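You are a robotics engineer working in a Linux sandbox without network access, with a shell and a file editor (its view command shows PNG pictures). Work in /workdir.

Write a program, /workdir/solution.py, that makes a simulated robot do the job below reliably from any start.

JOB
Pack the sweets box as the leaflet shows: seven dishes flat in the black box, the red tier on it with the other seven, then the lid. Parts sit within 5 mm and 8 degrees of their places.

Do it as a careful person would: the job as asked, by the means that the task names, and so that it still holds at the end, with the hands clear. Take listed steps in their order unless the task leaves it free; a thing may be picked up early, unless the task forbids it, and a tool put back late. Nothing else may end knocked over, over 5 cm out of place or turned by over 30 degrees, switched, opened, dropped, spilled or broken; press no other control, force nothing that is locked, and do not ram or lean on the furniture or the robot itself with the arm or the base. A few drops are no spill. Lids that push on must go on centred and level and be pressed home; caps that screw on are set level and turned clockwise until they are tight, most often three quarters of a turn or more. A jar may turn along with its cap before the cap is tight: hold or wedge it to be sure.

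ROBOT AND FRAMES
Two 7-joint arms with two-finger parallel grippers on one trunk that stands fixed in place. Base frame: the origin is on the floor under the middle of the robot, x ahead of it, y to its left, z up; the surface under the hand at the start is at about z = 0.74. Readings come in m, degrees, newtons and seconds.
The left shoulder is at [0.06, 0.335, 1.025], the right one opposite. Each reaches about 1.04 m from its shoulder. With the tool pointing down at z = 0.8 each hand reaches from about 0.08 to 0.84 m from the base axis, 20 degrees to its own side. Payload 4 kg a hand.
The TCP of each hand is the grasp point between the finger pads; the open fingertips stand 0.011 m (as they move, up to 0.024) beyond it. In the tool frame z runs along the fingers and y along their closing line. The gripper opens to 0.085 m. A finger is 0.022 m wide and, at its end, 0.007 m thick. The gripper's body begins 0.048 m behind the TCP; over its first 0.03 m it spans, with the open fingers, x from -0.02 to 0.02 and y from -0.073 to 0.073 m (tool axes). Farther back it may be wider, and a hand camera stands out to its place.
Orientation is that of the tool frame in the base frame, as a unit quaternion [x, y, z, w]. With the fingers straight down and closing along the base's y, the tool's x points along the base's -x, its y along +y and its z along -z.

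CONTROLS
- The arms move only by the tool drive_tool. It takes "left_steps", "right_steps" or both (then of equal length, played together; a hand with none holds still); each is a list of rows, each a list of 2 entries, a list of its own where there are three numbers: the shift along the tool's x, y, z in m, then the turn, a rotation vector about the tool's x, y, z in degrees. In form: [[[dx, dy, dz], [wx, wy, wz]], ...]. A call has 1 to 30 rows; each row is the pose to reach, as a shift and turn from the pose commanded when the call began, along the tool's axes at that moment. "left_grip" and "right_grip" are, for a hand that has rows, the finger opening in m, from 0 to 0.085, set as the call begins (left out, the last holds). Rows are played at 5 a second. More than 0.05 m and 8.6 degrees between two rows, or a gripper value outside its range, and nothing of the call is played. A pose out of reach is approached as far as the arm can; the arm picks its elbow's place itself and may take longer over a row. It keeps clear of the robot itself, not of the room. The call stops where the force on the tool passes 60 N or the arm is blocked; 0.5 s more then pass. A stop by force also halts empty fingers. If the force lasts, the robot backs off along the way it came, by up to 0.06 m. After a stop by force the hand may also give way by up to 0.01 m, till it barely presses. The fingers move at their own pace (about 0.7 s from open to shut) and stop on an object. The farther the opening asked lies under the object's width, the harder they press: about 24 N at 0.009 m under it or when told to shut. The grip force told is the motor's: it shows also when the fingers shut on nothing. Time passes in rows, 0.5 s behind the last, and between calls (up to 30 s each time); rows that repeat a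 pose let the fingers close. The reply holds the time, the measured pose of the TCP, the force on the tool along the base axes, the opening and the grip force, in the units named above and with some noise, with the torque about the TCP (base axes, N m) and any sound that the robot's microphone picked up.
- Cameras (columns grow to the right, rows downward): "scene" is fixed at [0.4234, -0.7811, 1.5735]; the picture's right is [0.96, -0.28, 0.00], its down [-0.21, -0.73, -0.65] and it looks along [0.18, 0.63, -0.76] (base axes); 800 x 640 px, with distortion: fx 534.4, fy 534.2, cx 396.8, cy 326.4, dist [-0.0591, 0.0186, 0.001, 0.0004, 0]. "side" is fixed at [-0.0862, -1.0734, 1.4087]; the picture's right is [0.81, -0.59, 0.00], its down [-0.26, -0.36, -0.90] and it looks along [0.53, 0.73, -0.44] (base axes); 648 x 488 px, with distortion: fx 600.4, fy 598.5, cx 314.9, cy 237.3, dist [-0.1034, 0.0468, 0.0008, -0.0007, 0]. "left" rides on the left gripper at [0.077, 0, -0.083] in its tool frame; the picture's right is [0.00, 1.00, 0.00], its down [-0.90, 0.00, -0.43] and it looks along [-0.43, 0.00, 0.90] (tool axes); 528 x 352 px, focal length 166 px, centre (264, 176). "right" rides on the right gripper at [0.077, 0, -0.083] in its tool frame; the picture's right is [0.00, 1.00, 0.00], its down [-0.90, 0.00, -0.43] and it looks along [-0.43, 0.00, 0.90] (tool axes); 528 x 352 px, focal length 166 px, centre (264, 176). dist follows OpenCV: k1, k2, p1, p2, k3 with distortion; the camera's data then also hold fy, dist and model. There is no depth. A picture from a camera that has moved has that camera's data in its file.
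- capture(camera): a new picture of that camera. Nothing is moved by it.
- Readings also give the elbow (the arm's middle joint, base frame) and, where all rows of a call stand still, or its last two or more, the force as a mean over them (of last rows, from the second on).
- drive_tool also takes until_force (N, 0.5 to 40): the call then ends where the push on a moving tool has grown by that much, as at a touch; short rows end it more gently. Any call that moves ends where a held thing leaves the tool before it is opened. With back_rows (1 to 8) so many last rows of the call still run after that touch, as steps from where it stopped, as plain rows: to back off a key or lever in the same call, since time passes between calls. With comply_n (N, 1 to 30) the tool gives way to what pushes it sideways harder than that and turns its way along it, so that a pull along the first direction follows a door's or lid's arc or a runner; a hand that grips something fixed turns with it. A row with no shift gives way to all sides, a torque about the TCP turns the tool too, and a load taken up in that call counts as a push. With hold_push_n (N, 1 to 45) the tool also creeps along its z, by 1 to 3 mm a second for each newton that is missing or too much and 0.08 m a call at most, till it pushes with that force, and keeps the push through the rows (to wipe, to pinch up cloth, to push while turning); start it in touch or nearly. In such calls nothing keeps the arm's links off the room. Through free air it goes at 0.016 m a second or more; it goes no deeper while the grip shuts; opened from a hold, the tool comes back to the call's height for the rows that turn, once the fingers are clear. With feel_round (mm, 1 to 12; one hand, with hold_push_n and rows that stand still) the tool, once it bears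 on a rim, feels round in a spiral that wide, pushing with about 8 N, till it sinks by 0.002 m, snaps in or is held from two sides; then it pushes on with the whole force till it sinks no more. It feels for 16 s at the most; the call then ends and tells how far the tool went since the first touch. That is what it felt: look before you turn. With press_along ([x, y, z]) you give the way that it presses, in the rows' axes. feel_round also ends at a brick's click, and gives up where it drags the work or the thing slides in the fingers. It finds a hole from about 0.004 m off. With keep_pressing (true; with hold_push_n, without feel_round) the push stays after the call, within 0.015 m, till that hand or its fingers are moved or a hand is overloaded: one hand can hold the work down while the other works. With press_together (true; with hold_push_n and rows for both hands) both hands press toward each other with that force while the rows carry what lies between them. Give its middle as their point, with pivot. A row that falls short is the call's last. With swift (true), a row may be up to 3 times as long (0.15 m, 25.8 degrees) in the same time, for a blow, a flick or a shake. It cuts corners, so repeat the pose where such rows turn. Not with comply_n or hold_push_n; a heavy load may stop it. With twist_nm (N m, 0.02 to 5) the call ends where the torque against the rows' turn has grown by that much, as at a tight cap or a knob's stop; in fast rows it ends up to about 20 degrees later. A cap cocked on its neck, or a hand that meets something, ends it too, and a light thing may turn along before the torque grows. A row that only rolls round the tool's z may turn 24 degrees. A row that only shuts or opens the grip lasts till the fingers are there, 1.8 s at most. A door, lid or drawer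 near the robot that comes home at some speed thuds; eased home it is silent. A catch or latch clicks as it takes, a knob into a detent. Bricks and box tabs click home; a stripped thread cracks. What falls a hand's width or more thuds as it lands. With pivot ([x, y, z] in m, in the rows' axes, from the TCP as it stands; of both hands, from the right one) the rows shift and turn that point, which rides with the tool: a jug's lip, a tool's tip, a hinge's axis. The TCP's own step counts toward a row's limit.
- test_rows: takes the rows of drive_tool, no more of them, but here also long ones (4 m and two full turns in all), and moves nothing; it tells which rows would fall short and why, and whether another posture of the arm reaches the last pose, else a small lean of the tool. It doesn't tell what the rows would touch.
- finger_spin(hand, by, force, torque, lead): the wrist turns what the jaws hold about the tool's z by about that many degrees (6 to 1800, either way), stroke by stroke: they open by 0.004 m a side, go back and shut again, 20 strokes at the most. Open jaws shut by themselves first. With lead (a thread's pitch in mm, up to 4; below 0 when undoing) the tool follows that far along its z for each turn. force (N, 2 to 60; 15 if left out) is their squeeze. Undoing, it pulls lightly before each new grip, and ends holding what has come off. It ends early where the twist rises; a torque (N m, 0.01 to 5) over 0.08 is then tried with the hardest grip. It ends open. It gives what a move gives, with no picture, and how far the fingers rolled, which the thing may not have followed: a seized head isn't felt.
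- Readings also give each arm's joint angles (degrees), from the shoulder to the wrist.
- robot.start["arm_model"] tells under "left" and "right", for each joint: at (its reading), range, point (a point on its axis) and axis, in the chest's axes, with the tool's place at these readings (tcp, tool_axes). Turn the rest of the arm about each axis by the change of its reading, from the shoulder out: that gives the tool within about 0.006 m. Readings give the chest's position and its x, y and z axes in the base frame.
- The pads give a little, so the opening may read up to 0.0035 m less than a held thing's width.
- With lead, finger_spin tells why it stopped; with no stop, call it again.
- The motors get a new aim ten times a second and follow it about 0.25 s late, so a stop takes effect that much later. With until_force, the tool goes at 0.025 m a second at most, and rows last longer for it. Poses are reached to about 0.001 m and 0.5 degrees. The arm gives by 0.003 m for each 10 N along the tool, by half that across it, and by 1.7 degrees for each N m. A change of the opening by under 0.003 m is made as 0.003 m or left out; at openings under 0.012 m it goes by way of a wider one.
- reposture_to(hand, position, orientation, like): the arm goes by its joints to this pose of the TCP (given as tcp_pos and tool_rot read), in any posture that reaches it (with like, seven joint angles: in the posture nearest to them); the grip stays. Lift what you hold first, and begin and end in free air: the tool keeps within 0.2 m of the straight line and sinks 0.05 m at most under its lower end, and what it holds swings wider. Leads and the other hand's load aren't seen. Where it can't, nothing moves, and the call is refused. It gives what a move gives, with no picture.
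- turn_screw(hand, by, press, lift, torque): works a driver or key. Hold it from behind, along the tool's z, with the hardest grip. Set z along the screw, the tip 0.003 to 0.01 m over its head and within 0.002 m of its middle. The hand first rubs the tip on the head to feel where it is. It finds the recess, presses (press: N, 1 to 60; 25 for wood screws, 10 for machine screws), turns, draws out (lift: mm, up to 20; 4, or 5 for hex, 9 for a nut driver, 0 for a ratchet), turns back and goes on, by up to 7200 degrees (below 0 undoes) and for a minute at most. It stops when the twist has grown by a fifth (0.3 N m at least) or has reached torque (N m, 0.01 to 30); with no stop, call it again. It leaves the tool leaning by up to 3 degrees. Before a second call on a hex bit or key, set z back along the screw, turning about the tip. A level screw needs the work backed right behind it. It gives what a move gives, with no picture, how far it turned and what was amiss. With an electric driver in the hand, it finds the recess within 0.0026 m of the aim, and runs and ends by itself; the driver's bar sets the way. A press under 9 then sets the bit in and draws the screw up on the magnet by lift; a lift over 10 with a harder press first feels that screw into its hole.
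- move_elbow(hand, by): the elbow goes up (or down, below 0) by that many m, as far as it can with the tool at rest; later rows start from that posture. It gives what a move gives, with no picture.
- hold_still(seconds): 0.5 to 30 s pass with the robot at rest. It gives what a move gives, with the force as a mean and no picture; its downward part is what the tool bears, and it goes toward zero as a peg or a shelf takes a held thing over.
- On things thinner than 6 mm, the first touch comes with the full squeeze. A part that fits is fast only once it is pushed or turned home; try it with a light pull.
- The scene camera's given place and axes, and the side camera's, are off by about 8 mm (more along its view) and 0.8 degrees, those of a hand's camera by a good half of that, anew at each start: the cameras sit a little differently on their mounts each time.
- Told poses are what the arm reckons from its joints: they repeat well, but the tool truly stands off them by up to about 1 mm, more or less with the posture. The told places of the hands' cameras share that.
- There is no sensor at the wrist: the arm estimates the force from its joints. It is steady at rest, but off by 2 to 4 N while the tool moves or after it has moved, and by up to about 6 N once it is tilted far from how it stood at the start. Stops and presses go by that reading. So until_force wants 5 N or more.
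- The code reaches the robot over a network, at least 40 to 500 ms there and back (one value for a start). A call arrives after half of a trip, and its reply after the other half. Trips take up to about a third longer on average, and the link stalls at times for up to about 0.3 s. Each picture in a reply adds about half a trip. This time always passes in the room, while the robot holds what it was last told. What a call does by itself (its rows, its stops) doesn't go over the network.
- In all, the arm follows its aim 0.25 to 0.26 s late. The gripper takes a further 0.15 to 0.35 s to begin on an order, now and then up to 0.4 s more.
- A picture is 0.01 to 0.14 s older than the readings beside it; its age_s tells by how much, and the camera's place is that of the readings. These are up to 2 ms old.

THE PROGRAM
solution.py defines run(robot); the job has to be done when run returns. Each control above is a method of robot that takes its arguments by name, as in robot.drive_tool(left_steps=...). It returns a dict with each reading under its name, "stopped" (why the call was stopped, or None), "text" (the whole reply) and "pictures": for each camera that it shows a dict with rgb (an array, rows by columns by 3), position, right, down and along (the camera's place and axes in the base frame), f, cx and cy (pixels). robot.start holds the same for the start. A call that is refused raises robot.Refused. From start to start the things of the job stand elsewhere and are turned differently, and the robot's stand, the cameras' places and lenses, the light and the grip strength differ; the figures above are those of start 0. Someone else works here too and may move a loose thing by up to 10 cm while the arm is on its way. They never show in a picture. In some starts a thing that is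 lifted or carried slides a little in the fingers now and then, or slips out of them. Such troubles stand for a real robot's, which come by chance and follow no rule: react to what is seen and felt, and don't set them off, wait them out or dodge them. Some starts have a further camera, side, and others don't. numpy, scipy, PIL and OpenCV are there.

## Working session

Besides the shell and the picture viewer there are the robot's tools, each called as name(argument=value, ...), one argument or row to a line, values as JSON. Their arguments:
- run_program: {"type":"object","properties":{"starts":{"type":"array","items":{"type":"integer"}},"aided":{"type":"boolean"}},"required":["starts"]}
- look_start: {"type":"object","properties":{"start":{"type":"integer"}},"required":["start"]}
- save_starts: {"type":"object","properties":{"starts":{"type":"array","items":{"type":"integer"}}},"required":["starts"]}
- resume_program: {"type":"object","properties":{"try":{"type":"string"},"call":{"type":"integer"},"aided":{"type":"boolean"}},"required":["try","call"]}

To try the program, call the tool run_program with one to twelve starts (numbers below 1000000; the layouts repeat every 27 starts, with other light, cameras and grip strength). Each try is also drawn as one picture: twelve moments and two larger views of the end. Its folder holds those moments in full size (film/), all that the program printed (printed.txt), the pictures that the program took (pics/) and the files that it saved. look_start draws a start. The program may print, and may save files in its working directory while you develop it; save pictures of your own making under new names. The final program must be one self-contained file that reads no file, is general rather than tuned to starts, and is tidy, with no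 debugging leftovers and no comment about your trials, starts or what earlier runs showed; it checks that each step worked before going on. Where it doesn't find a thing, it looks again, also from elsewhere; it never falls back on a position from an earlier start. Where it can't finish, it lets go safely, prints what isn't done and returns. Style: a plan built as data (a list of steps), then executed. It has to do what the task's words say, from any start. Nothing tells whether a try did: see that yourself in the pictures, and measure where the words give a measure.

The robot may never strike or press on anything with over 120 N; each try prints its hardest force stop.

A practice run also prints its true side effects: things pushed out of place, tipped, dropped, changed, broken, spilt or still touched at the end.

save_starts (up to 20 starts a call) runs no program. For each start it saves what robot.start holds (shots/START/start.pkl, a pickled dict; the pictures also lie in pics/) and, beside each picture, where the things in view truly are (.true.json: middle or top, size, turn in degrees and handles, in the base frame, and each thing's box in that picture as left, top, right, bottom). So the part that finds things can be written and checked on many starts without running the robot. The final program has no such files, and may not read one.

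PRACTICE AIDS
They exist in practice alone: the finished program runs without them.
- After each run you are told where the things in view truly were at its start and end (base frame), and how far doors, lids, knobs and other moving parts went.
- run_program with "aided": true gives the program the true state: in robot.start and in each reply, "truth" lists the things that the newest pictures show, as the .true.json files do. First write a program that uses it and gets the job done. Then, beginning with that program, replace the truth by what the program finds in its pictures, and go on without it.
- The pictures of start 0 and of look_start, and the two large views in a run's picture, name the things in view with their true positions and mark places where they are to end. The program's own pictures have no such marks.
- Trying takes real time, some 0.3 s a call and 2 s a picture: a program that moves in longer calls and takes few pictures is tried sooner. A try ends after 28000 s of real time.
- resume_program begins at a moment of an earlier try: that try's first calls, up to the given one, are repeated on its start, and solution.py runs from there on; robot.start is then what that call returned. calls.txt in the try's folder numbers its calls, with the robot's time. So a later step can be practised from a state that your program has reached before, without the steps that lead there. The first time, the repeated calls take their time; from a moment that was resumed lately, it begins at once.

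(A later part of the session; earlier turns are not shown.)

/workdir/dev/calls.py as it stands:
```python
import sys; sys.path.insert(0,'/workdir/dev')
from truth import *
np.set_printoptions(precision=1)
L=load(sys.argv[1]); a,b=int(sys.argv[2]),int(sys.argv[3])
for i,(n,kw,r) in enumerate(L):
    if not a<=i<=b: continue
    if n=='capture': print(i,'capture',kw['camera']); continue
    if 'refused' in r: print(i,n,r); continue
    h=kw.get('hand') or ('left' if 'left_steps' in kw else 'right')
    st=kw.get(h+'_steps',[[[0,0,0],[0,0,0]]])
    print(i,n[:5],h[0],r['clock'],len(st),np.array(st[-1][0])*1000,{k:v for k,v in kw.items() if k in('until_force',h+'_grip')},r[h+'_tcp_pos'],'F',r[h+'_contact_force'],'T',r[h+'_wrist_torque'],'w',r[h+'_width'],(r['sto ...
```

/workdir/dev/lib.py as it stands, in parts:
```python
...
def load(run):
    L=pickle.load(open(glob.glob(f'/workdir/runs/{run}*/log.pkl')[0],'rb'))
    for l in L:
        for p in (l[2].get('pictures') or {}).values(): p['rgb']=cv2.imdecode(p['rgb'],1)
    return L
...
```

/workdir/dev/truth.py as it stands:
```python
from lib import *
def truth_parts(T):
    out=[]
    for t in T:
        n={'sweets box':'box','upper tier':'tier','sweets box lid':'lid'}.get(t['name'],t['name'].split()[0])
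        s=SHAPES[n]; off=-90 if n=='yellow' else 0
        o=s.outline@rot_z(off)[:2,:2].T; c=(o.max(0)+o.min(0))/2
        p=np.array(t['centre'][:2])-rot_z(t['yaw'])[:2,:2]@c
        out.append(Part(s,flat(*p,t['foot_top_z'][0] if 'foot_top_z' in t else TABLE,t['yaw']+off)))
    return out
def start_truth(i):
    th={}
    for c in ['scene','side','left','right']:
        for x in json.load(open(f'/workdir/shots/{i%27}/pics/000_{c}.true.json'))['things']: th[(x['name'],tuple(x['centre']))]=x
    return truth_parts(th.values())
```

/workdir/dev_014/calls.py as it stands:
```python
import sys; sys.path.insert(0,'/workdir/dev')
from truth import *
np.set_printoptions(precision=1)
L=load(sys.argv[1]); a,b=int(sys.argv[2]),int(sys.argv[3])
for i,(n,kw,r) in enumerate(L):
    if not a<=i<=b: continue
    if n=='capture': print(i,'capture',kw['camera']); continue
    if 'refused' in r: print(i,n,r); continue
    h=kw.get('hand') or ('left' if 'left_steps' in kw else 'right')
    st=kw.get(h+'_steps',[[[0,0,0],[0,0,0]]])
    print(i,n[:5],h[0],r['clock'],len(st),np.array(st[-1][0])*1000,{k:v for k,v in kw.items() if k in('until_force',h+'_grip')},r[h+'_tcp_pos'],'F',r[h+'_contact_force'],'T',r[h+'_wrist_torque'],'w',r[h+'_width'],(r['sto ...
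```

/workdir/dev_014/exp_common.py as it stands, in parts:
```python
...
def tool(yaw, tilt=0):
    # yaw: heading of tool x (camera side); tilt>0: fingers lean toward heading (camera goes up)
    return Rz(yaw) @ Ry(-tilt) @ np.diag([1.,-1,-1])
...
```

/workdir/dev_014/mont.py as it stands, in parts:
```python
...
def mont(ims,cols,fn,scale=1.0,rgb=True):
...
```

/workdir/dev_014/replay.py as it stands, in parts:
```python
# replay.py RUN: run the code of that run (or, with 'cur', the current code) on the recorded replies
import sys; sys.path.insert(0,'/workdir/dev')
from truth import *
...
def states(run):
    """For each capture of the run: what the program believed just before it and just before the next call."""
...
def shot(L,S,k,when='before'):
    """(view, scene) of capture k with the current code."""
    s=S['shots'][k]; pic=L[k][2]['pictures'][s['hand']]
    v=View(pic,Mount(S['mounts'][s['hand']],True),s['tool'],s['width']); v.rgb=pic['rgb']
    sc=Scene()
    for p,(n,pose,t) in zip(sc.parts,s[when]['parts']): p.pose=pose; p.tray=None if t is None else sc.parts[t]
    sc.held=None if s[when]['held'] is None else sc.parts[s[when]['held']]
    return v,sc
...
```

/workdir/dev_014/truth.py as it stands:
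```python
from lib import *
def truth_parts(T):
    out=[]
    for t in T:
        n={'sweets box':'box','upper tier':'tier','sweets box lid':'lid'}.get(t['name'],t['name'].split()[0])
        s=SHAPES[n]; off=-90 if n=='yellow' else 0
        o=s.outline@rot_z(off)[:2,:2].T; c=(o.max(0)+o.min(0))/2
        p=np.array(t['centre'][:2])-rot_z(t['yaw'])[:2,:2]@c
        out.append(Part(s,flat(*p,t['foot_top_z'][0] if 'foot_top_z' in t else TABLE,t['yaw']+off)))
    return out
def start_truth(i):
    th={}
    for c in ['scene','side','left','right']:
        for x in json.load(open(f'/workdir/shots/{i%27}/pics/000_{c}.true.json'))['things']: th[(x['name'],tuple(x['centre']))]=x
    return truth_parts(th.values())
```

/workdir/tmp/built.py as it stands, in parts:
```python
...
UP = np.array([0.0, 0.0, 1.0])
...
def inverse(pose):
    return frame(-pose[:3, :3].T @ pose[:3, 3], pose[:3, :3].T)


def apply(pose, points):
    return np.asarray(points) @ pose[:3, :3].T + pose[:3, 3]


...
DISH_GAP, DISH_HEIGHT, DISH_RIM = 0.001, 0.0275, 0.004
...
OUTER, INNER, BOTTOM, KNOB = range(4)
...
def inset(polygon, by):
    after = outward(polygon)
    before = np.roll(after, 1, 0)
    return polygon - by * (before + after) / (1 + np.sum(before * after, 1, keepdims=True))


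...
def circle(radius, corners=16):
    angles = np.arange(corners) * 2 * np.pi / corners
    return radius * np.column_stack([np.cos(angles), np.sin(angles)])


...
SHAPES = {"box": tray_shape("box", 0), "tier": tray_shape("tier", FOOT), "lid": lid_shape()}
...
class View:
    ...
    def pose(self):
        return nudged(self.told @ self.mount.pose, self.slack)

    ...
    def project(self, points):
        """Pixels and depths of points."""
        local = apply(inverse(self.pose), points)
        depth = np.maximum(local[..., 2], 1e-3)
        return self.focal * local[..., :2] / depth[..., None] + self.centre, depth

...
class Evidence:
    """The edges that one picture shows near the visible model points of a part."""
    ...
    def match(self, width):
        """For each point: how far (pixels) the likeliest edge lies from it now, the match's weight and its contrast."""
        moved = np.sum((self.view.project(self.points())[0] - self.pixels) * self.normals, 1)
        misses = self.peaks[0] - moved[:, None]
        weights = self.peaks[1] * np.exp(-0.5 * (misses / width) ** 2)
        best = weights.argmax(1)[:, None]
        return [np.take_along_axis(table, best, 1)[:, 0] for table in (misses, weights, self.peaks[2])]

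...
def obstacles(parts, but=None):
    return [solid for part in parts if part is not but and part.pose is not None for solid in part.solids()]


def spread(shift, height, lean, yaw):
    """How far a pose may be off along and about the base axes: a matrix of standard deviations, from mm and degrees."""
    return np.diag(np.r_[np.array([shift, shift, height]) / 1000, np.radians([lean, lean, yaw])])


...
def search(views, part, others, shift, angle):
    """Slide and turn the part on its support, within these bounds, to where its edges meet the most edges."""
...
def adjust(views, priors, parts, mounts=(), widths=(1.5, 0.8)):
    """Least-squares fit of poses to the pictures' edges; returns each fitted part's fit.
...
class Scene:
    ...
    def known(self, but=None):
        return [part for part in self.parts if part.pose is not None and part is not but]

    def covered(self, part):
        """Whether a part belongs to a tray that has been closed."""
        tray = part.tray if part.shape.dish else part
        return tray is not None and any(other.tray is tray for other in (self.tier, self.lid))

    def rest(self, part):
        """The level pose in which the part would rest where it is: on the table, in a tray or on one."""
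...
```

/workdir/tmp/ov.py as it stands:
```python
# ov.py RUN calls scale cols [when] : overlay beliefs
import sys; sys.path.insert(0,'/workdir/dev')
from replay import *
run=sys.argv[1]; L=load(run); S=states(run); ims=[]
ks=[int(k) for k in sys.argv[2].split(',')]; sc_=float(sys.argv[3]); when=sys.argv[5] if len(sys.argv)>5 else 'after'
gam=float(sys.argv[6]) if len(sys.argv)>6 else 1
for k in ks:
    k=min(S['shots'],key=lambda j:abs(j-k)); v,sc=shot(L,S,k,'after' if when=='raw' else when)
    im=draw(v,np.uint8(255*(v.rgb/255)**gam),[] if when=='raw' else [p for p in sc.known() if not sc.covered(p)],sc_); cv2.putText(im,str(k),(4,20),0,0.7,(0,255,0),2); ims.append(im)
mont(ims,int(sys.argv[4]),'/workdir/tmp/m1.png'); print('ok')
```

View /workdir/tmp/m1.png

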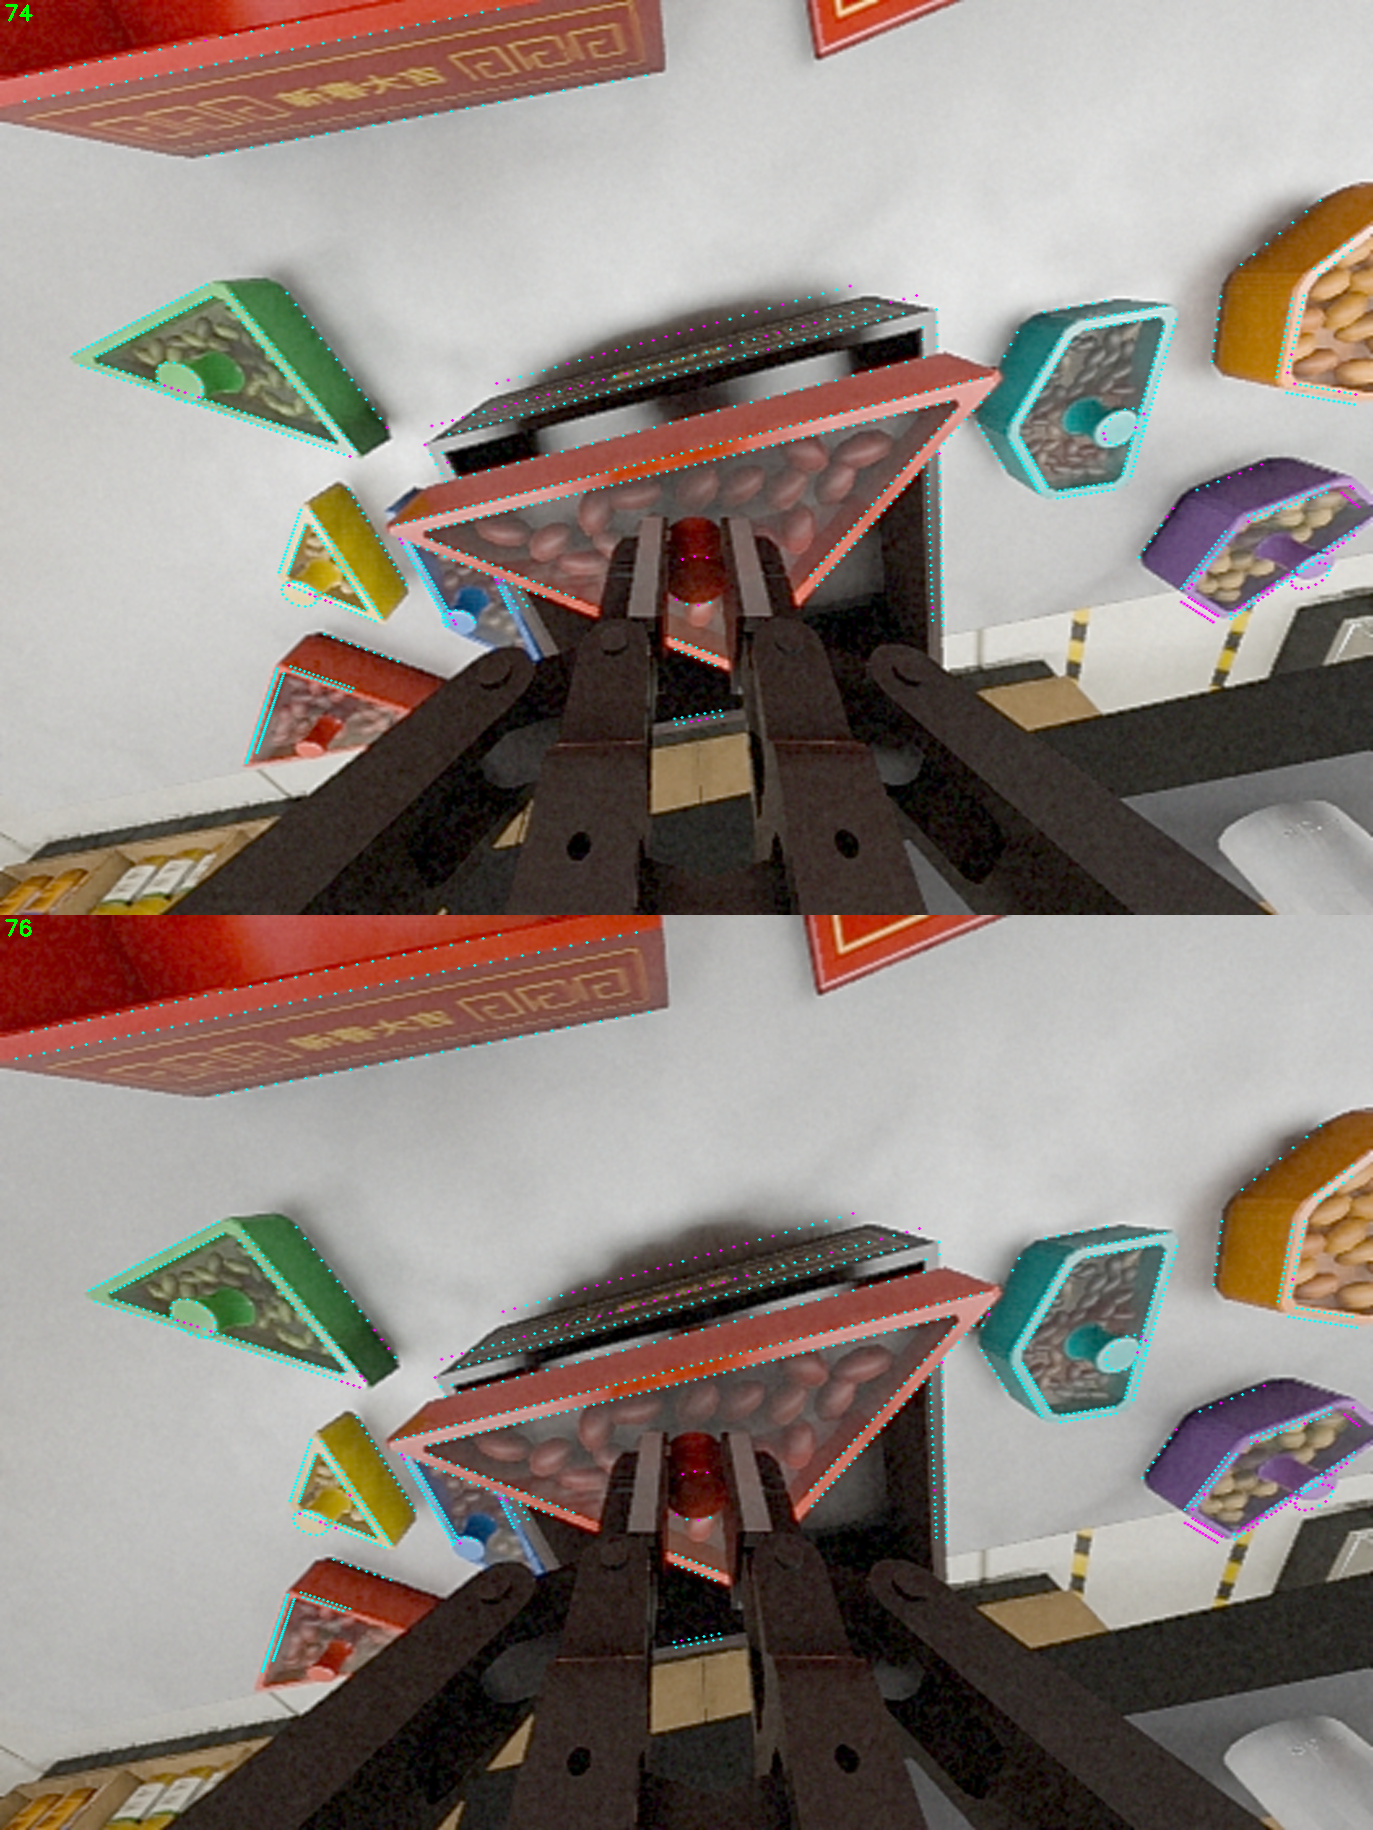

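```bash
cd /workdir && for s in 0 1 5; do echo "=== $s"; grep -nE -B6 -A3 "^(put|set|inspect).*: |found" runs/015_start$s/printed.txt | cut -c1-170; done; export OMP_NUM_THREADS=1; python3 dev/replay.py 015_start0 & python3 dev/replay.py 015_start5; wait
```

```text
=== 0
=== 1
1:   found pink call 45 False
2-put the red dish into the box left True 0.5 tilt 8 call 45
3-   pick off [55.8 -18.9 0.1 -0.0 -0.0 0.8]
4:put the red dish into the box: the red part has been moved
5-put the red dish into the box left True 0.5 tilt 8 call 48
6-   pick off [32.7 -10.6 -0.2 0.0 0.0 1.7]
7:put the red dish into the box: the red part has been moved
8-put the red dish into the box left True 0.4 tilt 8 call 51
9-   pick off [-0.4 0.7 -0.8 0.0 -0.0 0.0]
10-      gauge 0.81 255 [-0.1 -0.5 0.6 -0.2 0.2 -0.0] 0.81 254 [-0.1 -0.5 0.7 -0.5 0.2 0.1]
--
81-      blue 0.95 [0.6 0.1 -0.5 0.0 0.1 0.2]
82-      yellow 0.84 [-0.1 -0.4 -0.4 -0.0 0.0 -0.1]
83-      white 0.90 [0.3 -0.4 -0.7 0.0 0.1 0.3]
84-      yellow 0.92 [0.8 0.1 -0.5 0.0 0.0 -0.3]
85-put the red dish into the box left True 0.0 tilt 0 call 185
86-   pick off [0.7 0.9 -1.8 -0.1 -0.0 -0.0]
87:put the red dish into the box: the fingers met something above the red part
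88-put the red dish into the box left True 0.0 tilt 0 call 191
89-   pick off [0.3 0.7 -0.5 -0.0 -0.0 0.1]
90:put the red dish into the box: the fingers met something above the red part
91-put the red dish into the box left True 0.0 tilt 0 call 197
92-   pick off [-1.6 -2.2 2.4 0.2 0.1 0.0]
93-      gauge 0.87 180 [-0.9 1.9 -0.1 -0.2 0.1 -0.0] 0.87 180 [-0.9 1.8 -0.2 -0.3 0.2 0.0]
=== 5
8-      gauge 0.91 256 [-0.6 -0.5 -0.5 -0.2 -0.1 0.1] 0.91 256 [-0.6 -0.5 -0.5 -0.4 -0.1 0.1]
9-   target off [0.6 0.1 0.5 0.2 0.1 -0.0] 0.56 182 [0.21 0.14 0.11]
10-   down True [0.2 -0.5 51.3 0.2 0.3 0.1] call 51
11-      gauge 0.85 258 [1.3 -0.4 0.4 -0.1 -1.4 0.2] 0.87 258 [1.9 -0.3 0.7 -0.3 -2.1 0.2]
12-   target off [0.3 0.2 -0.4 0.1 1.4 -0.2] 0.58 180 [0.21 0.13 0.11]
13-   down True [0.2 -0.5 51.1 -0.0 -0.4 -0.1] call 56
14:put the red dish into the box: the red part does not go down into its place
15-      gauge 0.84 258 [0.9 0.2 -0.8 0.0 -2.3 1.3] 0.86 258 [1.3 0.3 -0.8 0.2 -2.9 1.2]
16-   target off [1.3 -0.2 0.8 -0.0 2.3 -1.3] None
17-   down False [-0.8 -0.1 0.2 -0.2 0.1 -0.1] call 62
--
48-   target off [0.1 0.0 -0.9 -0.0 -0.4 0.4] 0.75 266 [0.07 0.07 0.05]
49-   down False [-0.2 0.1 0.8 -0.1 0.1 0.1] call 119
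50-      gauge 0.88 182 [0.0 0.0 0.5 0.0 0.1 0.4] 0.88 168 [-0.2 0.1 0.6 0.1 0.6 0.4]
51-   after [0.0 0.0 0.5 0.0 0.1 0.4]
52-put the yellow dish into the box right True 4.2 tilt 0 call 122
53-   pick off [-0.1 -1.8 0.4 -0.0 -0.0 -0.1]
54:put the yellow dish into the box: the fingers do not hold the yellow part
55-put the yellow dish into the box right True 3.5 tilt 0 call 131
56-   pick off [-18.4 67.6 -0.1 0.0 -0.0 -4.4]
57:put the yellow dish into the box: the yellow part has been moved
58-put the yellow dish into the box left False 8.8 tilt 8 call 134
59-   pick off [0.1 0.4 -0.8 -0.0 0.1 0.4]
60-      gauge 0.71 74 [-0.1 0.0 0.2 0.1 0.0 0.5] 0.74 75 [-0.1 0.5 0.7 1.3 0.1 0.4]
015_start0 86 {'right': array([ 2.322,  2.979,  6.97 ,  0.154,  0.207, -0.083]), 'left': array([ 1.371,  0.37 , -5.004,  0.528, -0.105,  0.057])}
015_start5 85 {'right': array([-2.579, -0.398, -1.723, -0.21 ,  0.432,  0.369]), 'left': array([ 0.024,  1.128, 11.775,  0.271, -0.171, -0.235])}
```

```bash
cd /workdir && sed -n 60,104p runs/015_start1/printed.txt | cut -c1-170; python3 dev/calls.py 015_start1 183 204; echo; sed -n 1,26p runs/015_start5/printed.txt | cut -c1-170;  python3 dev/calls.py 015_start5 122 134; python3 tmp/ov.py 015_start1 182,187,193,199 1.5 2 after 0.7
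```

```text
   down False [0.5 -0.0 0.6 0.2 0.2 0.0] call 152
      gauge 0.81 113 [-0.1 -0.5 0.3 -0.0 0.0 0.1] 0.80 141 [-0.3 -0.4 0.8 -0.4 0.4 0.0]
   after [-0.1 -0.5 0.3 -0.0 0.0 0.1]
put the white dish into the box left True 0.9 tilt 0 call 155
   pick off [-1.0 -0.3 -0.9 -0.0 -0.0 -0.0]
      gauge 0.74 105 [-0.3 0.0 0.9 0.3 0.4 -0.9] 0.75 105 [-0.3 -0.1 1.4 0.3 0.7 -0.8]
   target off [0.3 -1.0 -0.9 -0.3 -0.4 0.9] 0.82 193 [0.13 0.18 0.07]
   down False [0.1 0.3 1.1 0.0 -0.0 -0.0] call 167
      gauge 0.92 137 [0.1 0.3 -0.4 -0.0 -0.0 0.5] 0.92 137 [0.1 0.3 -0.6 -0.2 -0.1 0.5]
   after [0.1 0.3 -0.4 -0.0 -0.0 0.5]
put the yellow dish into the box left True 0.7 tilt 8 call 170
   pick off [-0.1 -0.2 0.2 -0.0 -0.0 0.1]
      gauge 0.82 74 [-0.6 -0.4 0.2 0.1 0.2 0.3] 0.82 74 [-0.3 -0.2 2.0 0.9 0.9 -0.0]
   target off [0.3 0.6 -0.2 -0.1 -0.2 -0.3] 0.86 262 [0.08 0.1  0.06]
   down False [0.8 -0.4 1.3 -0.1 -0.2 -0.1] call 180
      gauge 0.86 123 [0.7 0.4 -0.2 -0.0 0.0 -0.3] 0.86 123 [0.3 0.6 -0.8 0.1 0.6 -0.3]
   after [0.7 0.4 -0.2 -0.0 0.0 -0.3]
   inspect
      red 0.93 [0.6 1.7 -0.7 -0.1 -0.0 -0.0]
      red 0.64 [7.6 0.7 -0.4 0.0 0.1 -0.2]
      green 0.82 [0.0 -0.6 -0.1 -0.0 0.0 -0.0]
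      blue 0.95 [0.6 0.1 -0.5 0.0 0.1 0.2]
      yellow 0.84 [-0.1 -0.4 -0.4 -0.0 0.0 -0.1]
      white 0.90 [0.3 -0.4 -0.7 0.0 0.1 0.3]
      yellow 0.92 [0.8 0.1 -0.5 0.0 0.0 -0.3]
put the red dish into the box left True 0.0 tilt 0 call 185
   pick off [0.7 0.9 -1.8 -0.1 -0.0 -0.0]
put the red dish into the box: the fingers met something above the red part
put the red dish into the box left True 0.0 tilt 0 call 191
   pick off [0.3 0.7 -0.5 -0.0 -0.0 0.1]
put the red dish into the box: the fingers met something above the red part
put the red dish into the box left True 0.0 tilt 0 call 197
   pick off [-1.6 -2.2 2.4 0.2 0.1 0.0]
      gauge 0.87 180 [-0.9 1.9 -0.1 -0.2 0.1 -0.0] 0.87 180 [-0.9 1.8 -0.2 -0.3 0.2 0.0]
   target off [1.4 -2.0 0.1 0.2 -0.1 -0.2] 0.76 218 [0.1  0.1  0.07]
   down False [0.2 -0.6 1.2 -0.1 -0.0 -0.2] call 207
      gauge 0.92 214 [0.3 -0.6 -0.4 0.0 0.0 -0.1] 0.92 214 [0.3 -0.2 -0.9 0.5 0.0 -0.2]
   after [0.3 -0.6 -0.4 0.0 0.0 -0.1]
   inspect
      red 0.95 [0.6 -0.6 -0.8 -0.0 0.0 0.0]
      red 0.89 [0.0 -0.9 -0.1 0.1 0.1 -0.2]
      green 0.82 [-0.0 -0.6 -0.1 0.0 0.1 -0.0]
      blue 0.96 [0.5 0.0 -0.4 0.0 0.1 0.3]
      yellow 0.86 [-0.2 -0.4 -0.2 0.0 0.0 -0.1]
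      white 0.91 [0.3 -0.4 -0.6 0.0 0.1 0.3]
183 drive l 433.0 7 [-22.9  -4.9 -12.5] {} [0.5379, 0.001, 0.8591] F [-0.9, 0.7, -0.9] T [-0.2, -0.26, 0.02] w 0.0244  
184 capture left
185 drive l 436.1 9 [ 18.7 -51.4   9.3] {'left_grip': 0.0288} [0.5793, 0.036, 0.849] F [-1.5, -0.2, -0.8] T [-0.25, -0.32, 0.17] w 0.0284  
186 capture left
187 drive l 437.8 3 [-0.7 -1.  -0.2] {'left_grip': 0.0288} [0.5801, 0.0371, 0.8496] F [-2.1, 0.5, -0.2] T [-0.25, -0.36, 0.13] w 0.0284  
188 drive l 440.8 13 [-0.  -0.  51.3] {'until_force': 7} [0.58, 0.037, 0.8126] F [-2.0, 0.7, 1.7] T [-0.12, -0.22, 0.15] w 0.0287 stopped in row 12 (left hand): the force on the tool changed by as much as was asked; the  
189 drive l 441.6 1 [0. 0. 0.] {'left_grip': 0.0288} [0.5801, 0.0369, 0.8127] F [-1.9, 0.5, 1.1] T [-0.1, -0.23, 0.15] w 0.0287  
190 drive l 443.2 5 [ -0.1   0.1 -36.9] {} [0.5797, 0.0371, 0.8493] F [-1.4, 2.4, -1.1] T [-0.46, -0.23, -0.03] w 0.0284  
191 drive l 444.5 3 [ 0.  -0.2 -0.1] {'left_grip': 0.0288} [0.5797, 0.037, 0.8493] F [-1.9, 2.4, -1.2] T [-0.43, -0.25, -0.02] w 0.0284  
192 capture left
193 drive l 446.3 3 [-0.6 -0.7  0. ] {'left_grip': 0.0288} [0.5804, 0.0381, 0.8497] F [-1.5, 0.2, -0.7] T [-0.15, -0.22, 0.09] w 0.0284  
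194 drive l 449.2 13 [-0.1 -0.  51.7] {'until_force': 7} [0.5806, 0.038, 0.8131] F [-0.7, 0.7, 0.8] T [-0.1, -0.03, 0.2] w 0.0287 stopped in row 12 (left hand): the force on the tool changed by as much as was asked; the  
195 drive l 450.0 1 [0. 0. 0.] {'left_grip': 0.0288} [0.5807, 0.0379, 0.8132] F [-0.6, 0.5, 0.1] T [-0.1, -0.05, 0.2] w 0.0287  
196 drive l 451.6 5 [  0.1   0.1 -36.3] {} [0.5803, 0.0382, 0.8494] F [-2.3, 0.6, -1.2] T [-0.17, -0.36, -0.12] w 0.0284  
197 drive l 453.2 4 [ 0.2  0.1 -0. ] {'left_grip': 0.0288} [0.5808, 0.0382, 0.8493] F [-1.0, 2.6, -2.3] T [-0.5, -0.17, -0.09] w 0.0284  
198 capture left
199 drive l 454.9 3 [2.1 2.1 0.1] {'left_grip': 0.0288} [0.579, 0.0355, 0.849] F [0.0, 2.1, -1.7] T [-0.3, 0.11, -0.1] w 0.0284  
200 drive l 458.1 13 [ 0.  -0.  49.1] {'until_force': 7} [0.579, 0.0352, 0.8003] F [-1.7, 0.5, -1.8] T [-0.22, -0.28, 0.22] w 0.0284  
201 drive l 459.3 1 [0. 0. 0.] {'left_grip': 0} [0.5767, 0.0343, 0.8005] F [-4.5, 0.8, 0.4] T [-0.34, -0.15, 0.06] w 0.0148  
202 drive l 461.7 9 [ -0.2  -0.6 -70. ] {} [0.579, 0.0358, 0.8698] F [-1.9, -0.1, -2.7] T [-0.14, -0.24, -0.15] w 0.0148  
203 drive l 463.2 4 [  6.3 -26.9  -0.1] {} [0.6073, 0.0349, 0.8694] F [-1.3, -0.8, -1.4] T [-0.11, -0.25, -0.03] w 0.0148  
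204 capture left

put the red dish into the box left True 1.1 tilt 8 call 33
   pick off [0.1 0.2 -1.1 -0.0 0.1 0.0]
      gauge 0.87 255 [0.3 0.3 1.0 0.1 0.1 0.0] 0.87 254 [0.4 0.3 1.1 0.3 0.1 -0.0]
   target off [3.4 -0.7 -1.0 -0.1 -0.1 -0.1] 0.58 178 [0.19 0.13 0.11]
   down True [1.1 0.1 50.5 -0.1 -0.5 0.0] call 44
      gauge 0.79 257 [1.4 -0.3 -0.1 -0.0 -2.4 1.7] 0.88 256 [2.7 -0.2 0.4 -0.4 -4.3 1.7]
   target off [1.5 -0.2 -0.1 0.4 4.3 -1.7] 0.59 175 [0.2  0.14 0.11]
      gauge 0.91 256 [-0.6 -0.5 -0.5 -0.2 -0.1 0.1] 0.91 256 [-0.6 -0.5 -0.5 -0.4 -0.1 0.1]
   target off [0.6 0.1 0.5 0.2 0.1 -0.0] 0.56 182 [0.21 0.14 0.11]
   down True [0.2 -0.5 51.3 0.2 0.3 0.1] call 51
      gauge 0.85 258 [1.3 -0.4 0.4 -0.1 -1.4 0.2] 0.87 258 [1.9 -0.3 0.7 -0.3 -2.1 0.2]
   target off [0.3 0.2 -0.4 0.1 1.4 -0.2] 0.58 180 [0.21 0.13 0.11]
   down True [0.2 -0.5 51.1 -0.0 -0.4 -0.1] call 56
put the red dish into the box: the red part does not go down into its place
      gauge 0.84 258 [0.9 0.2 -0.8 0.0 -2.3 1.3] 0.86 258 [1.3 0.3 -0.8 0.2 -2.9 1.2]
   target off [1.3 -0.2 0.8 -0.0 2.3 -1.3] None
   down False [-0.8 -0.1 0.2 -0.2 0.1 -0.1] call 62
      gauge 0.94 290 [-0.2 0.6 -0.7 -0.0 -0.1 0.0] 0.94 290 [-0.2 0.6 -0.8 -0.2 -0.3 0.0]
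   after [-0.2 0.6 -0.7 -0.0 -0.1 0.0]
put the red dish into the box left True 0.5 tilt 8 call 66
   pick off [0.1 -0.1 0.2 0.0 0.0 0.1]
      gauge 0.78 250 [-0.4 0.0 0.3 -0.0 0.1 -0.5] 0.78 250 [-0.4 0.0 0.3 -0.1 0.0 -0.4]
   target off [-6.1 0.0 -0.3 0.0 -0.1 0.4] 0.60 148 [0.26 0.21 0.15]
      gauge 0.71 251 [0.2 0.4 -0.3 0.1 0.0 0.1] 0.71 251 [0.1 0.4 -0.4 0.3 0.1 -0.0]
   target off [5.6 -0.0 0.3 -0.1 -0.0 -0.0] 0.67 166 [0.2  0.16 0.08]
   down False [-0.0 -0.4 0.5 0.1 0.1 -0.2] call 78
122 drive l 311.2 9 [   0.7    0.2 -140.6] {} [0.4959, -0.0629, 0.9899] F [0.2, 0.7, -1.7] T [0.05, -0.12, 0.11] w 0.0249  
123 repos l 315.4 1 [0 0 0] {} [0.3199, 0.5201, 1.0495] F [2.5, 0.0, 0.2] T [0.17, 0.14, 0.2] w 0.0249  
124 drive r 321.1 25 [-179.5 -660.6  200.6] {'right_grip': 0.0288} [0.5571, 0.1224, 0.8492] F [0.9, -2.8, -0.5] T [0.49, 0.18, -0.04] w 0.0293  
125 capture right
126 drive r 322.7 3 [-1.7 -0.5 -0.2] {'right_grip': 0.0288} [0.557, 0.1209, 0.8498] F [0.9, -2.1, -0.3] T [0.41, 0.14, -0.1] w 0.0293  
127 drive r 326.1 14 [ 0.  -0.5 55.8] {'until_force': 7} [0.5564, 0.1207, 0.7939] F [1.1, -0.8, 2.8] T [0.18, 0.31, -0.1] w 0.0293  
128 drive r 327.6 1 [0. 0. 0.] {'right_grip': 0} [0.5563, 0.1207, 0.7939] F [1.2, -0.9, 2.7] T [0.18, 0.31, -0.09] w 0.0  
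129 drive r 329.0 1 [0. 0. 0.] {'right_grip': 0.0288} [0.5563, 0.1207, 0.794] F [1.2, -0.8, 2.7] T [0.18, 0.31, -0.09] w 0.0287  
130 drive r 330.8 6 [ -0.   -0.1 -55.6] {} [0.5557, 0.1208, 0.8497] F [-0.3, 0.6, 0.0] T [-0.15, -0.14, 0.0] w 0.0287  
131 drive r 332.4 3 [ 0.2 -0.7  0.1] {'right_grip': 0.0288} [0.5559, 0.1206, 0.8495] F [-0.3, 0.6, 0.1] T [-0.13, -0.14, 0.0] w 0.0287  
132 capture right
133 drive r 333.8 1 [0. 0. 0.] {'right_grip': 0.0288} [0.5559, 0.1207, 0.8495] F [-0.3, 0.6, 0.0] T [-0.14, -0.13, 0.0] w 0.0287  
134 drive r 337.9 9 [  -0.    -0.2 -140.5] {} [0.5549, 0.1206, 0.9897] F [-0.2, -2.1, 1.1] T [0.28, -0.03, 0.11] w 0.0287  
ok
```

View /workdir/tmp/m1.png

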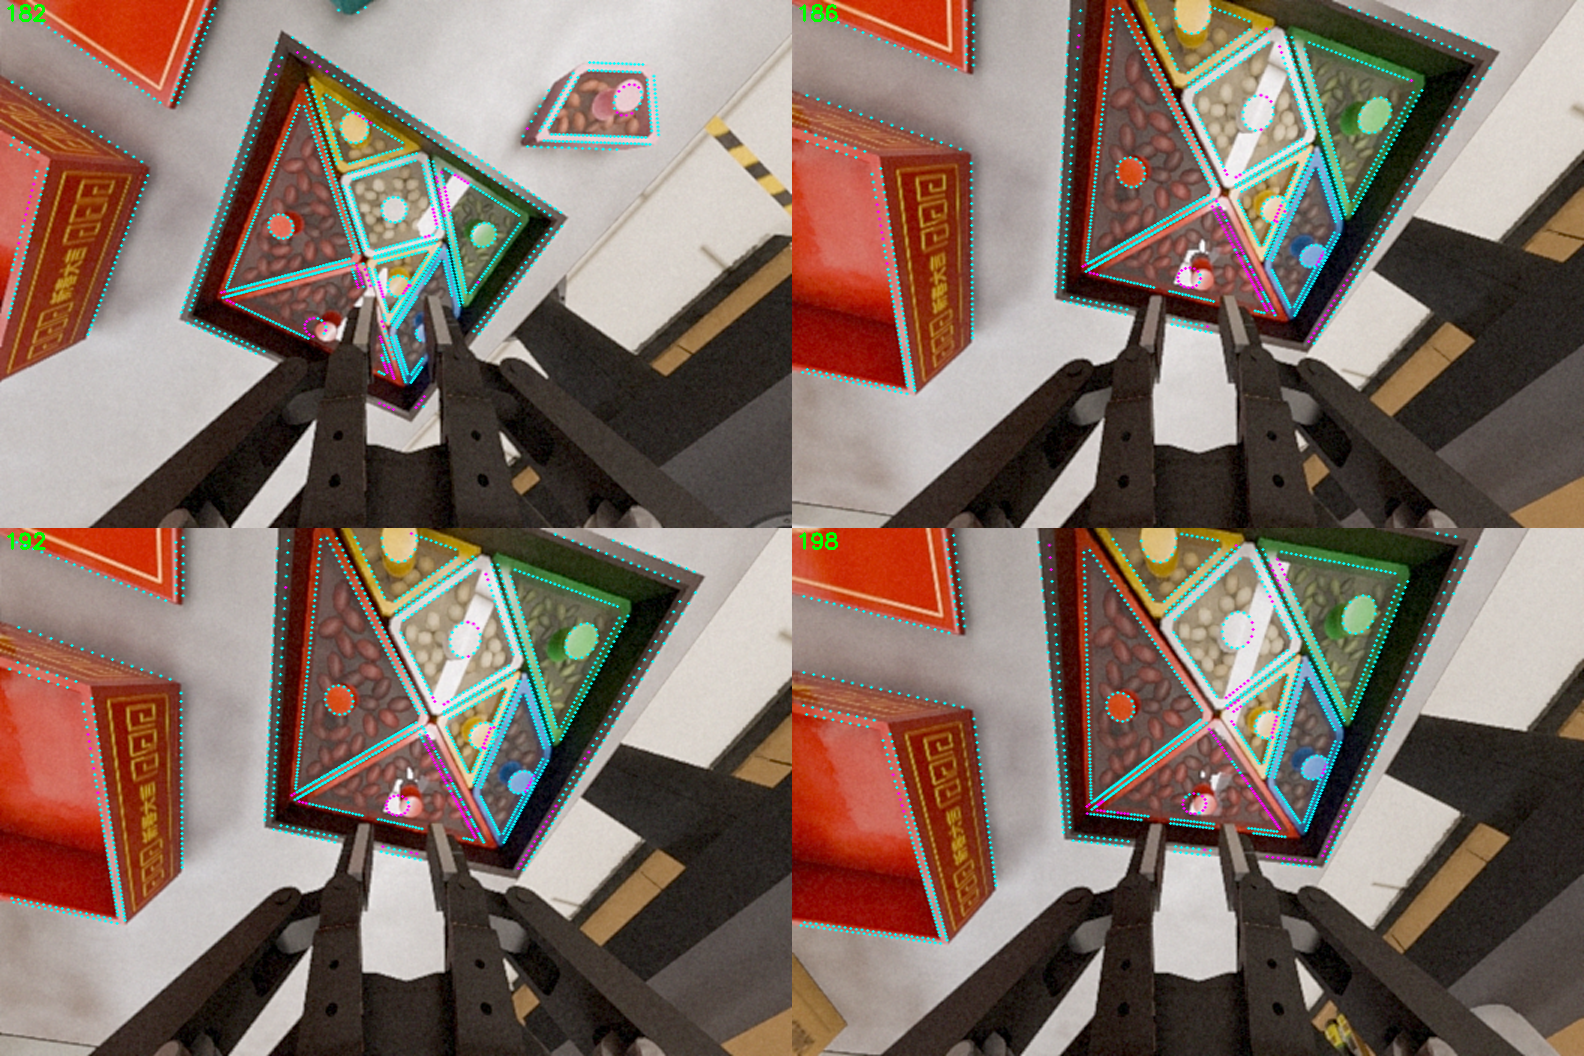

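```bash
cd /workdir && cat > tmp/zo.py <<'EOF'
# zo.py kind RUN:call ... : zoom on the part of that kind that is nearest to the camera
import sys; sys.path.insert(0,'/workdir/dev')
from replay import *
ims=[]; cache={}
for a in sys.argv[2:]:
    run,k=a.split(':'); 
    if run not in cache: cache[run]=(load(run),states(run))
    L,S=cache[run]; k=min(S['shots'],key=lambda j:abs(j-int(k))); v,sc=shot(L,S,k,'before')
    p=min([p for p in sc.known() if p.name==sys.argv[1]],key=lambda p:np.linalg.norm(p.pose[:2,3]-v.tool[:2,3]))
    if p is not sc.held or v.tool[2,3]>p.pose[2,3]+0.08:
        e=sc.rest(p); p.pose=e; f=adjust([v],{p:(e,spread(2,.6,.2,2))},sc.parts)[p]
    c=v.project(apply(p.pose,UP*0.027))[0]; Z=5; R=50
    big=cv2.resize(v.rgb,None,fx=Z,fy=Z,interpolation=cv2.INTER_CUBIC); raw=big.copy()
    e=Evidence(v,p,obstacles(sc.parts,p),3); m,w,_=e.match(1.0)
    for u,ww in zip(e.pixels,w): cv2.circle(big,(int((u[0]+.5)*Z),int((u[1]+.5)*Z)),2,(0,255,255) if ww>0.6 else (0,0,255) if ww>0.3 else (255,0,255),-1)
    x,y=np.int32(np.clip(c,R,[528-R,352-R]))
    cut=lambda im: im[(y-R)*Z:(y+R)*Z,(x-R)*Z:(x+R)*Z].copy()
    t=cut(big); cv2.putText(t,'%s %.2f'%(a[4:],w.mean()),(4,20),0,0.7,(0,255,0),2); ims+= [np.vstack([cut(raw),t])]
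mont(ims,4,'/workdir/tmp/m1.png'); print('ok')
EOF
python3 tmp/zo.py pink 015_start0:297 015_start1:323 015_start1:337 015_start5:291
```

```text
ok
```

View /workdir/tmp/m1.png

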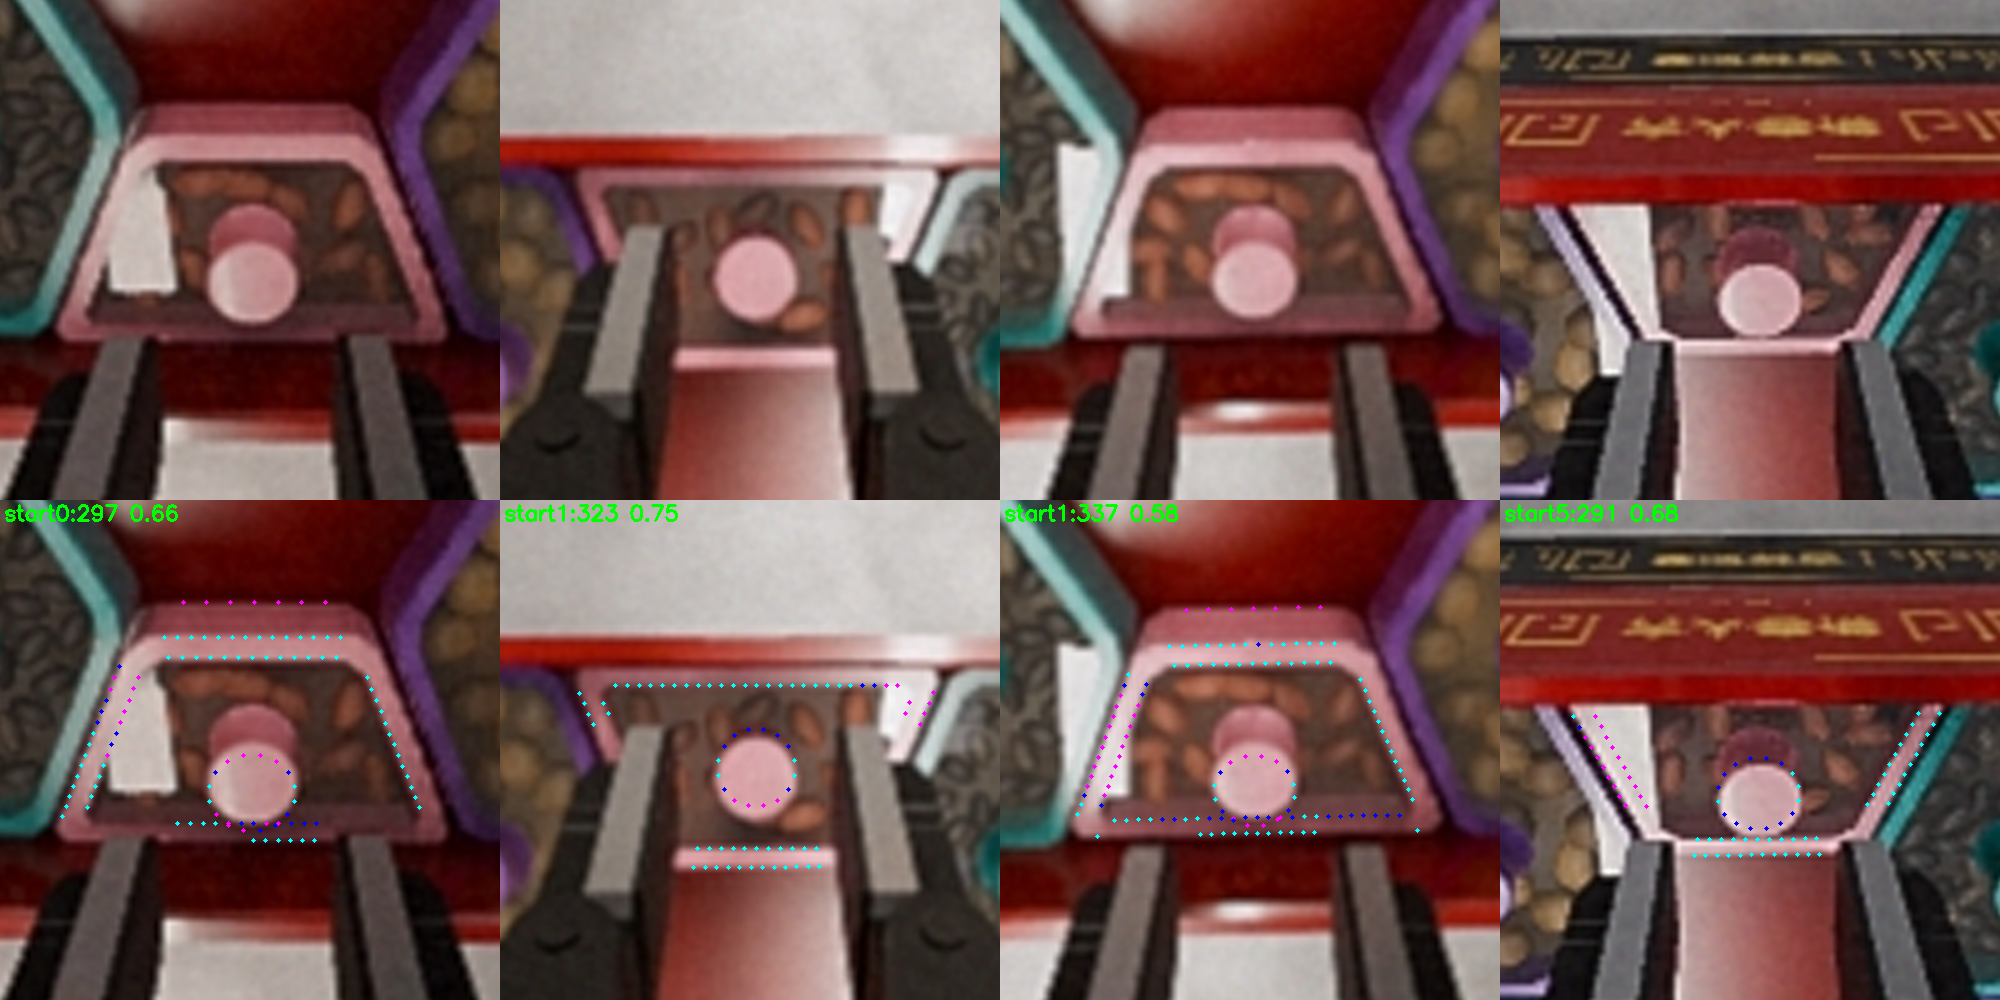

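```bash
cd /workdir && cat > tmp/q.py <<'EOF'
import sys; sys.path.insert(0,'/workdir/dev')
from replay import *
L=load('015_start1'); 
for k in (186,323):
    for t in L[k-(k==323)][2]['truth'][:3]: print(t)
import built
res={}
for run in ('015_start0','015_start1','015_start5'):
    L=load(run); S=states(run)
    for k,s in S['shots'].items():
        if k<33: continue
        v,sc=shot(L,S,k,'after')
        for p in sc.known(sc.held):
            if p.shape.dish and not sc.covered(p) and np.linalg.norm((p.pose-v.pose)[:2,3])<0.1:
                full=p.shape; 
                def only(mask):
                    s2=copy.copy(full); s2.points,s2.tangents,s2.sides,s2.edges=[a[mask] for a in(full.points,full.tangents,full.sides,full.edges)]; return s2
                e=sc.rest(p); p.pose=e; p.shape=only(full.edges!=KNOB)
                f=adjust([v],{p:(e,spread(2,.4,.1,2))},sc.parts)[p]; body=p.pose
                p.shape=only(full.edges==KNOB); search([v],p,obstacles(sc.parts,p),0.004,0.01)
                g=adjust([v],{p:(body,spread(5,.01,.01,.01))},sc.parts)[p]; kn=p.pose; p.shape=full; p.pose=body
                if f.share>0.7 and f.count>80 and g.weight>11: res.setdefault(p.name,[]).append((inverse(body)@kn)[:2,3]*1000)
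for n,r in res.items():
    sh=SHAPES[n]; print(n,len(r),np.median(r,0),np.std(r,0),'vertex mean of outline',sh.outline.mean(0)*1000,'of tile',inset(sh.outline,-DISH_GAP).mean(0)*1000)
EOF
OMP_NUM_THREADS=1 python3 tmp/q.py
```

```text
{'name': 'sweets box', 'centre': [0.577, -0.021, 0.769], 'size': [0.183, 0.183, 0.058], 'yaw': -85.0, 'tilt': 0, 'foot_top_z': [0.74, 0.798]}
{'name': 'upper tier', 'centre': [0.84, 0.108, 0.772], 'size': [0.183, 0.183, 0.064], 'yaw': -90.0, 'tilt': 0, 'foot_top_z': [0.74, 0.804]}
{'name': 'sweets box lid', 'centre': [0.837, -0.121, 0.759], 'size': [0.183, 0.183, 0.038], 'yaw': -90.0, 'tilt': 0, 'foot_top_z': [0.74, 0.778]}
{'name': 'sweets box', 'centre': [0.577, -0.021, 0.769], 'size': [0.183, 0.183, 0.058], 'yaw': -85.0, 'tilt': 0, 'foot_top_z': [0.74, 0.798]}
{'name': 'upper tier', 'centre': [0.578, -0.022, 0.824], 'size': [0.183, 0.183, 0.064], 'yaw': -85.0, 'tilt': 0, 'foot_top_z': [0.792, 0.856]}
{'name': 'sweets box lid', 'centre': [0.837, -0.121, 0.759], 'size': [0.183, 0.183, 0.038], 'yaw': -90.0, 'tilt': 0, 'foot_top_z': [0.74, 0.778]}
red 75 [-0.011 -0.097] [0.61  0.568] vertex mean of outline [ 0.    -0.195] of tile [ 0. -0.]
blue 8 [0.119 0.081] [0.136 0.272] vertex mean of outline [0. 0.] of tile [0. 0.]
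yellow 37 [-0.139  0.091] [0.15  0.171] vertex mean of outline [-0.195  0.   ] of tile [0. 0.]
white 23 [ 0.047 -0.02 ] [0.151 0.156] vertex mean of outline [-0.  0.] of tile [-0.  0.]
pink 17 [-0.009 -2.369] [0.256 0.135] vertex mean of outline [ 0.    -2.279] of tile [ 0.    -2.279]
green 9 [-0.197  0.109] [0.168 0.056] vertex mean of outline [ 0.138 -0.138] of tile [-0.  0.]
purple 47 [ 2.774 -0.839] [0.131 0.219] vertex mean of outline [ 2.579 -0.824] of tile [ 2.65  -0.837]
teal 44 [-2.743 -0.98 ] [0.131 0.135] vertex mean of outline [-2.579 -0.824] of tile [-2.65  -0.837]
orange 10 [ 0.141 -0.062] [0.044 0.119] vertex mean of outline [0. 0.] of tile [-0.  0.]
```

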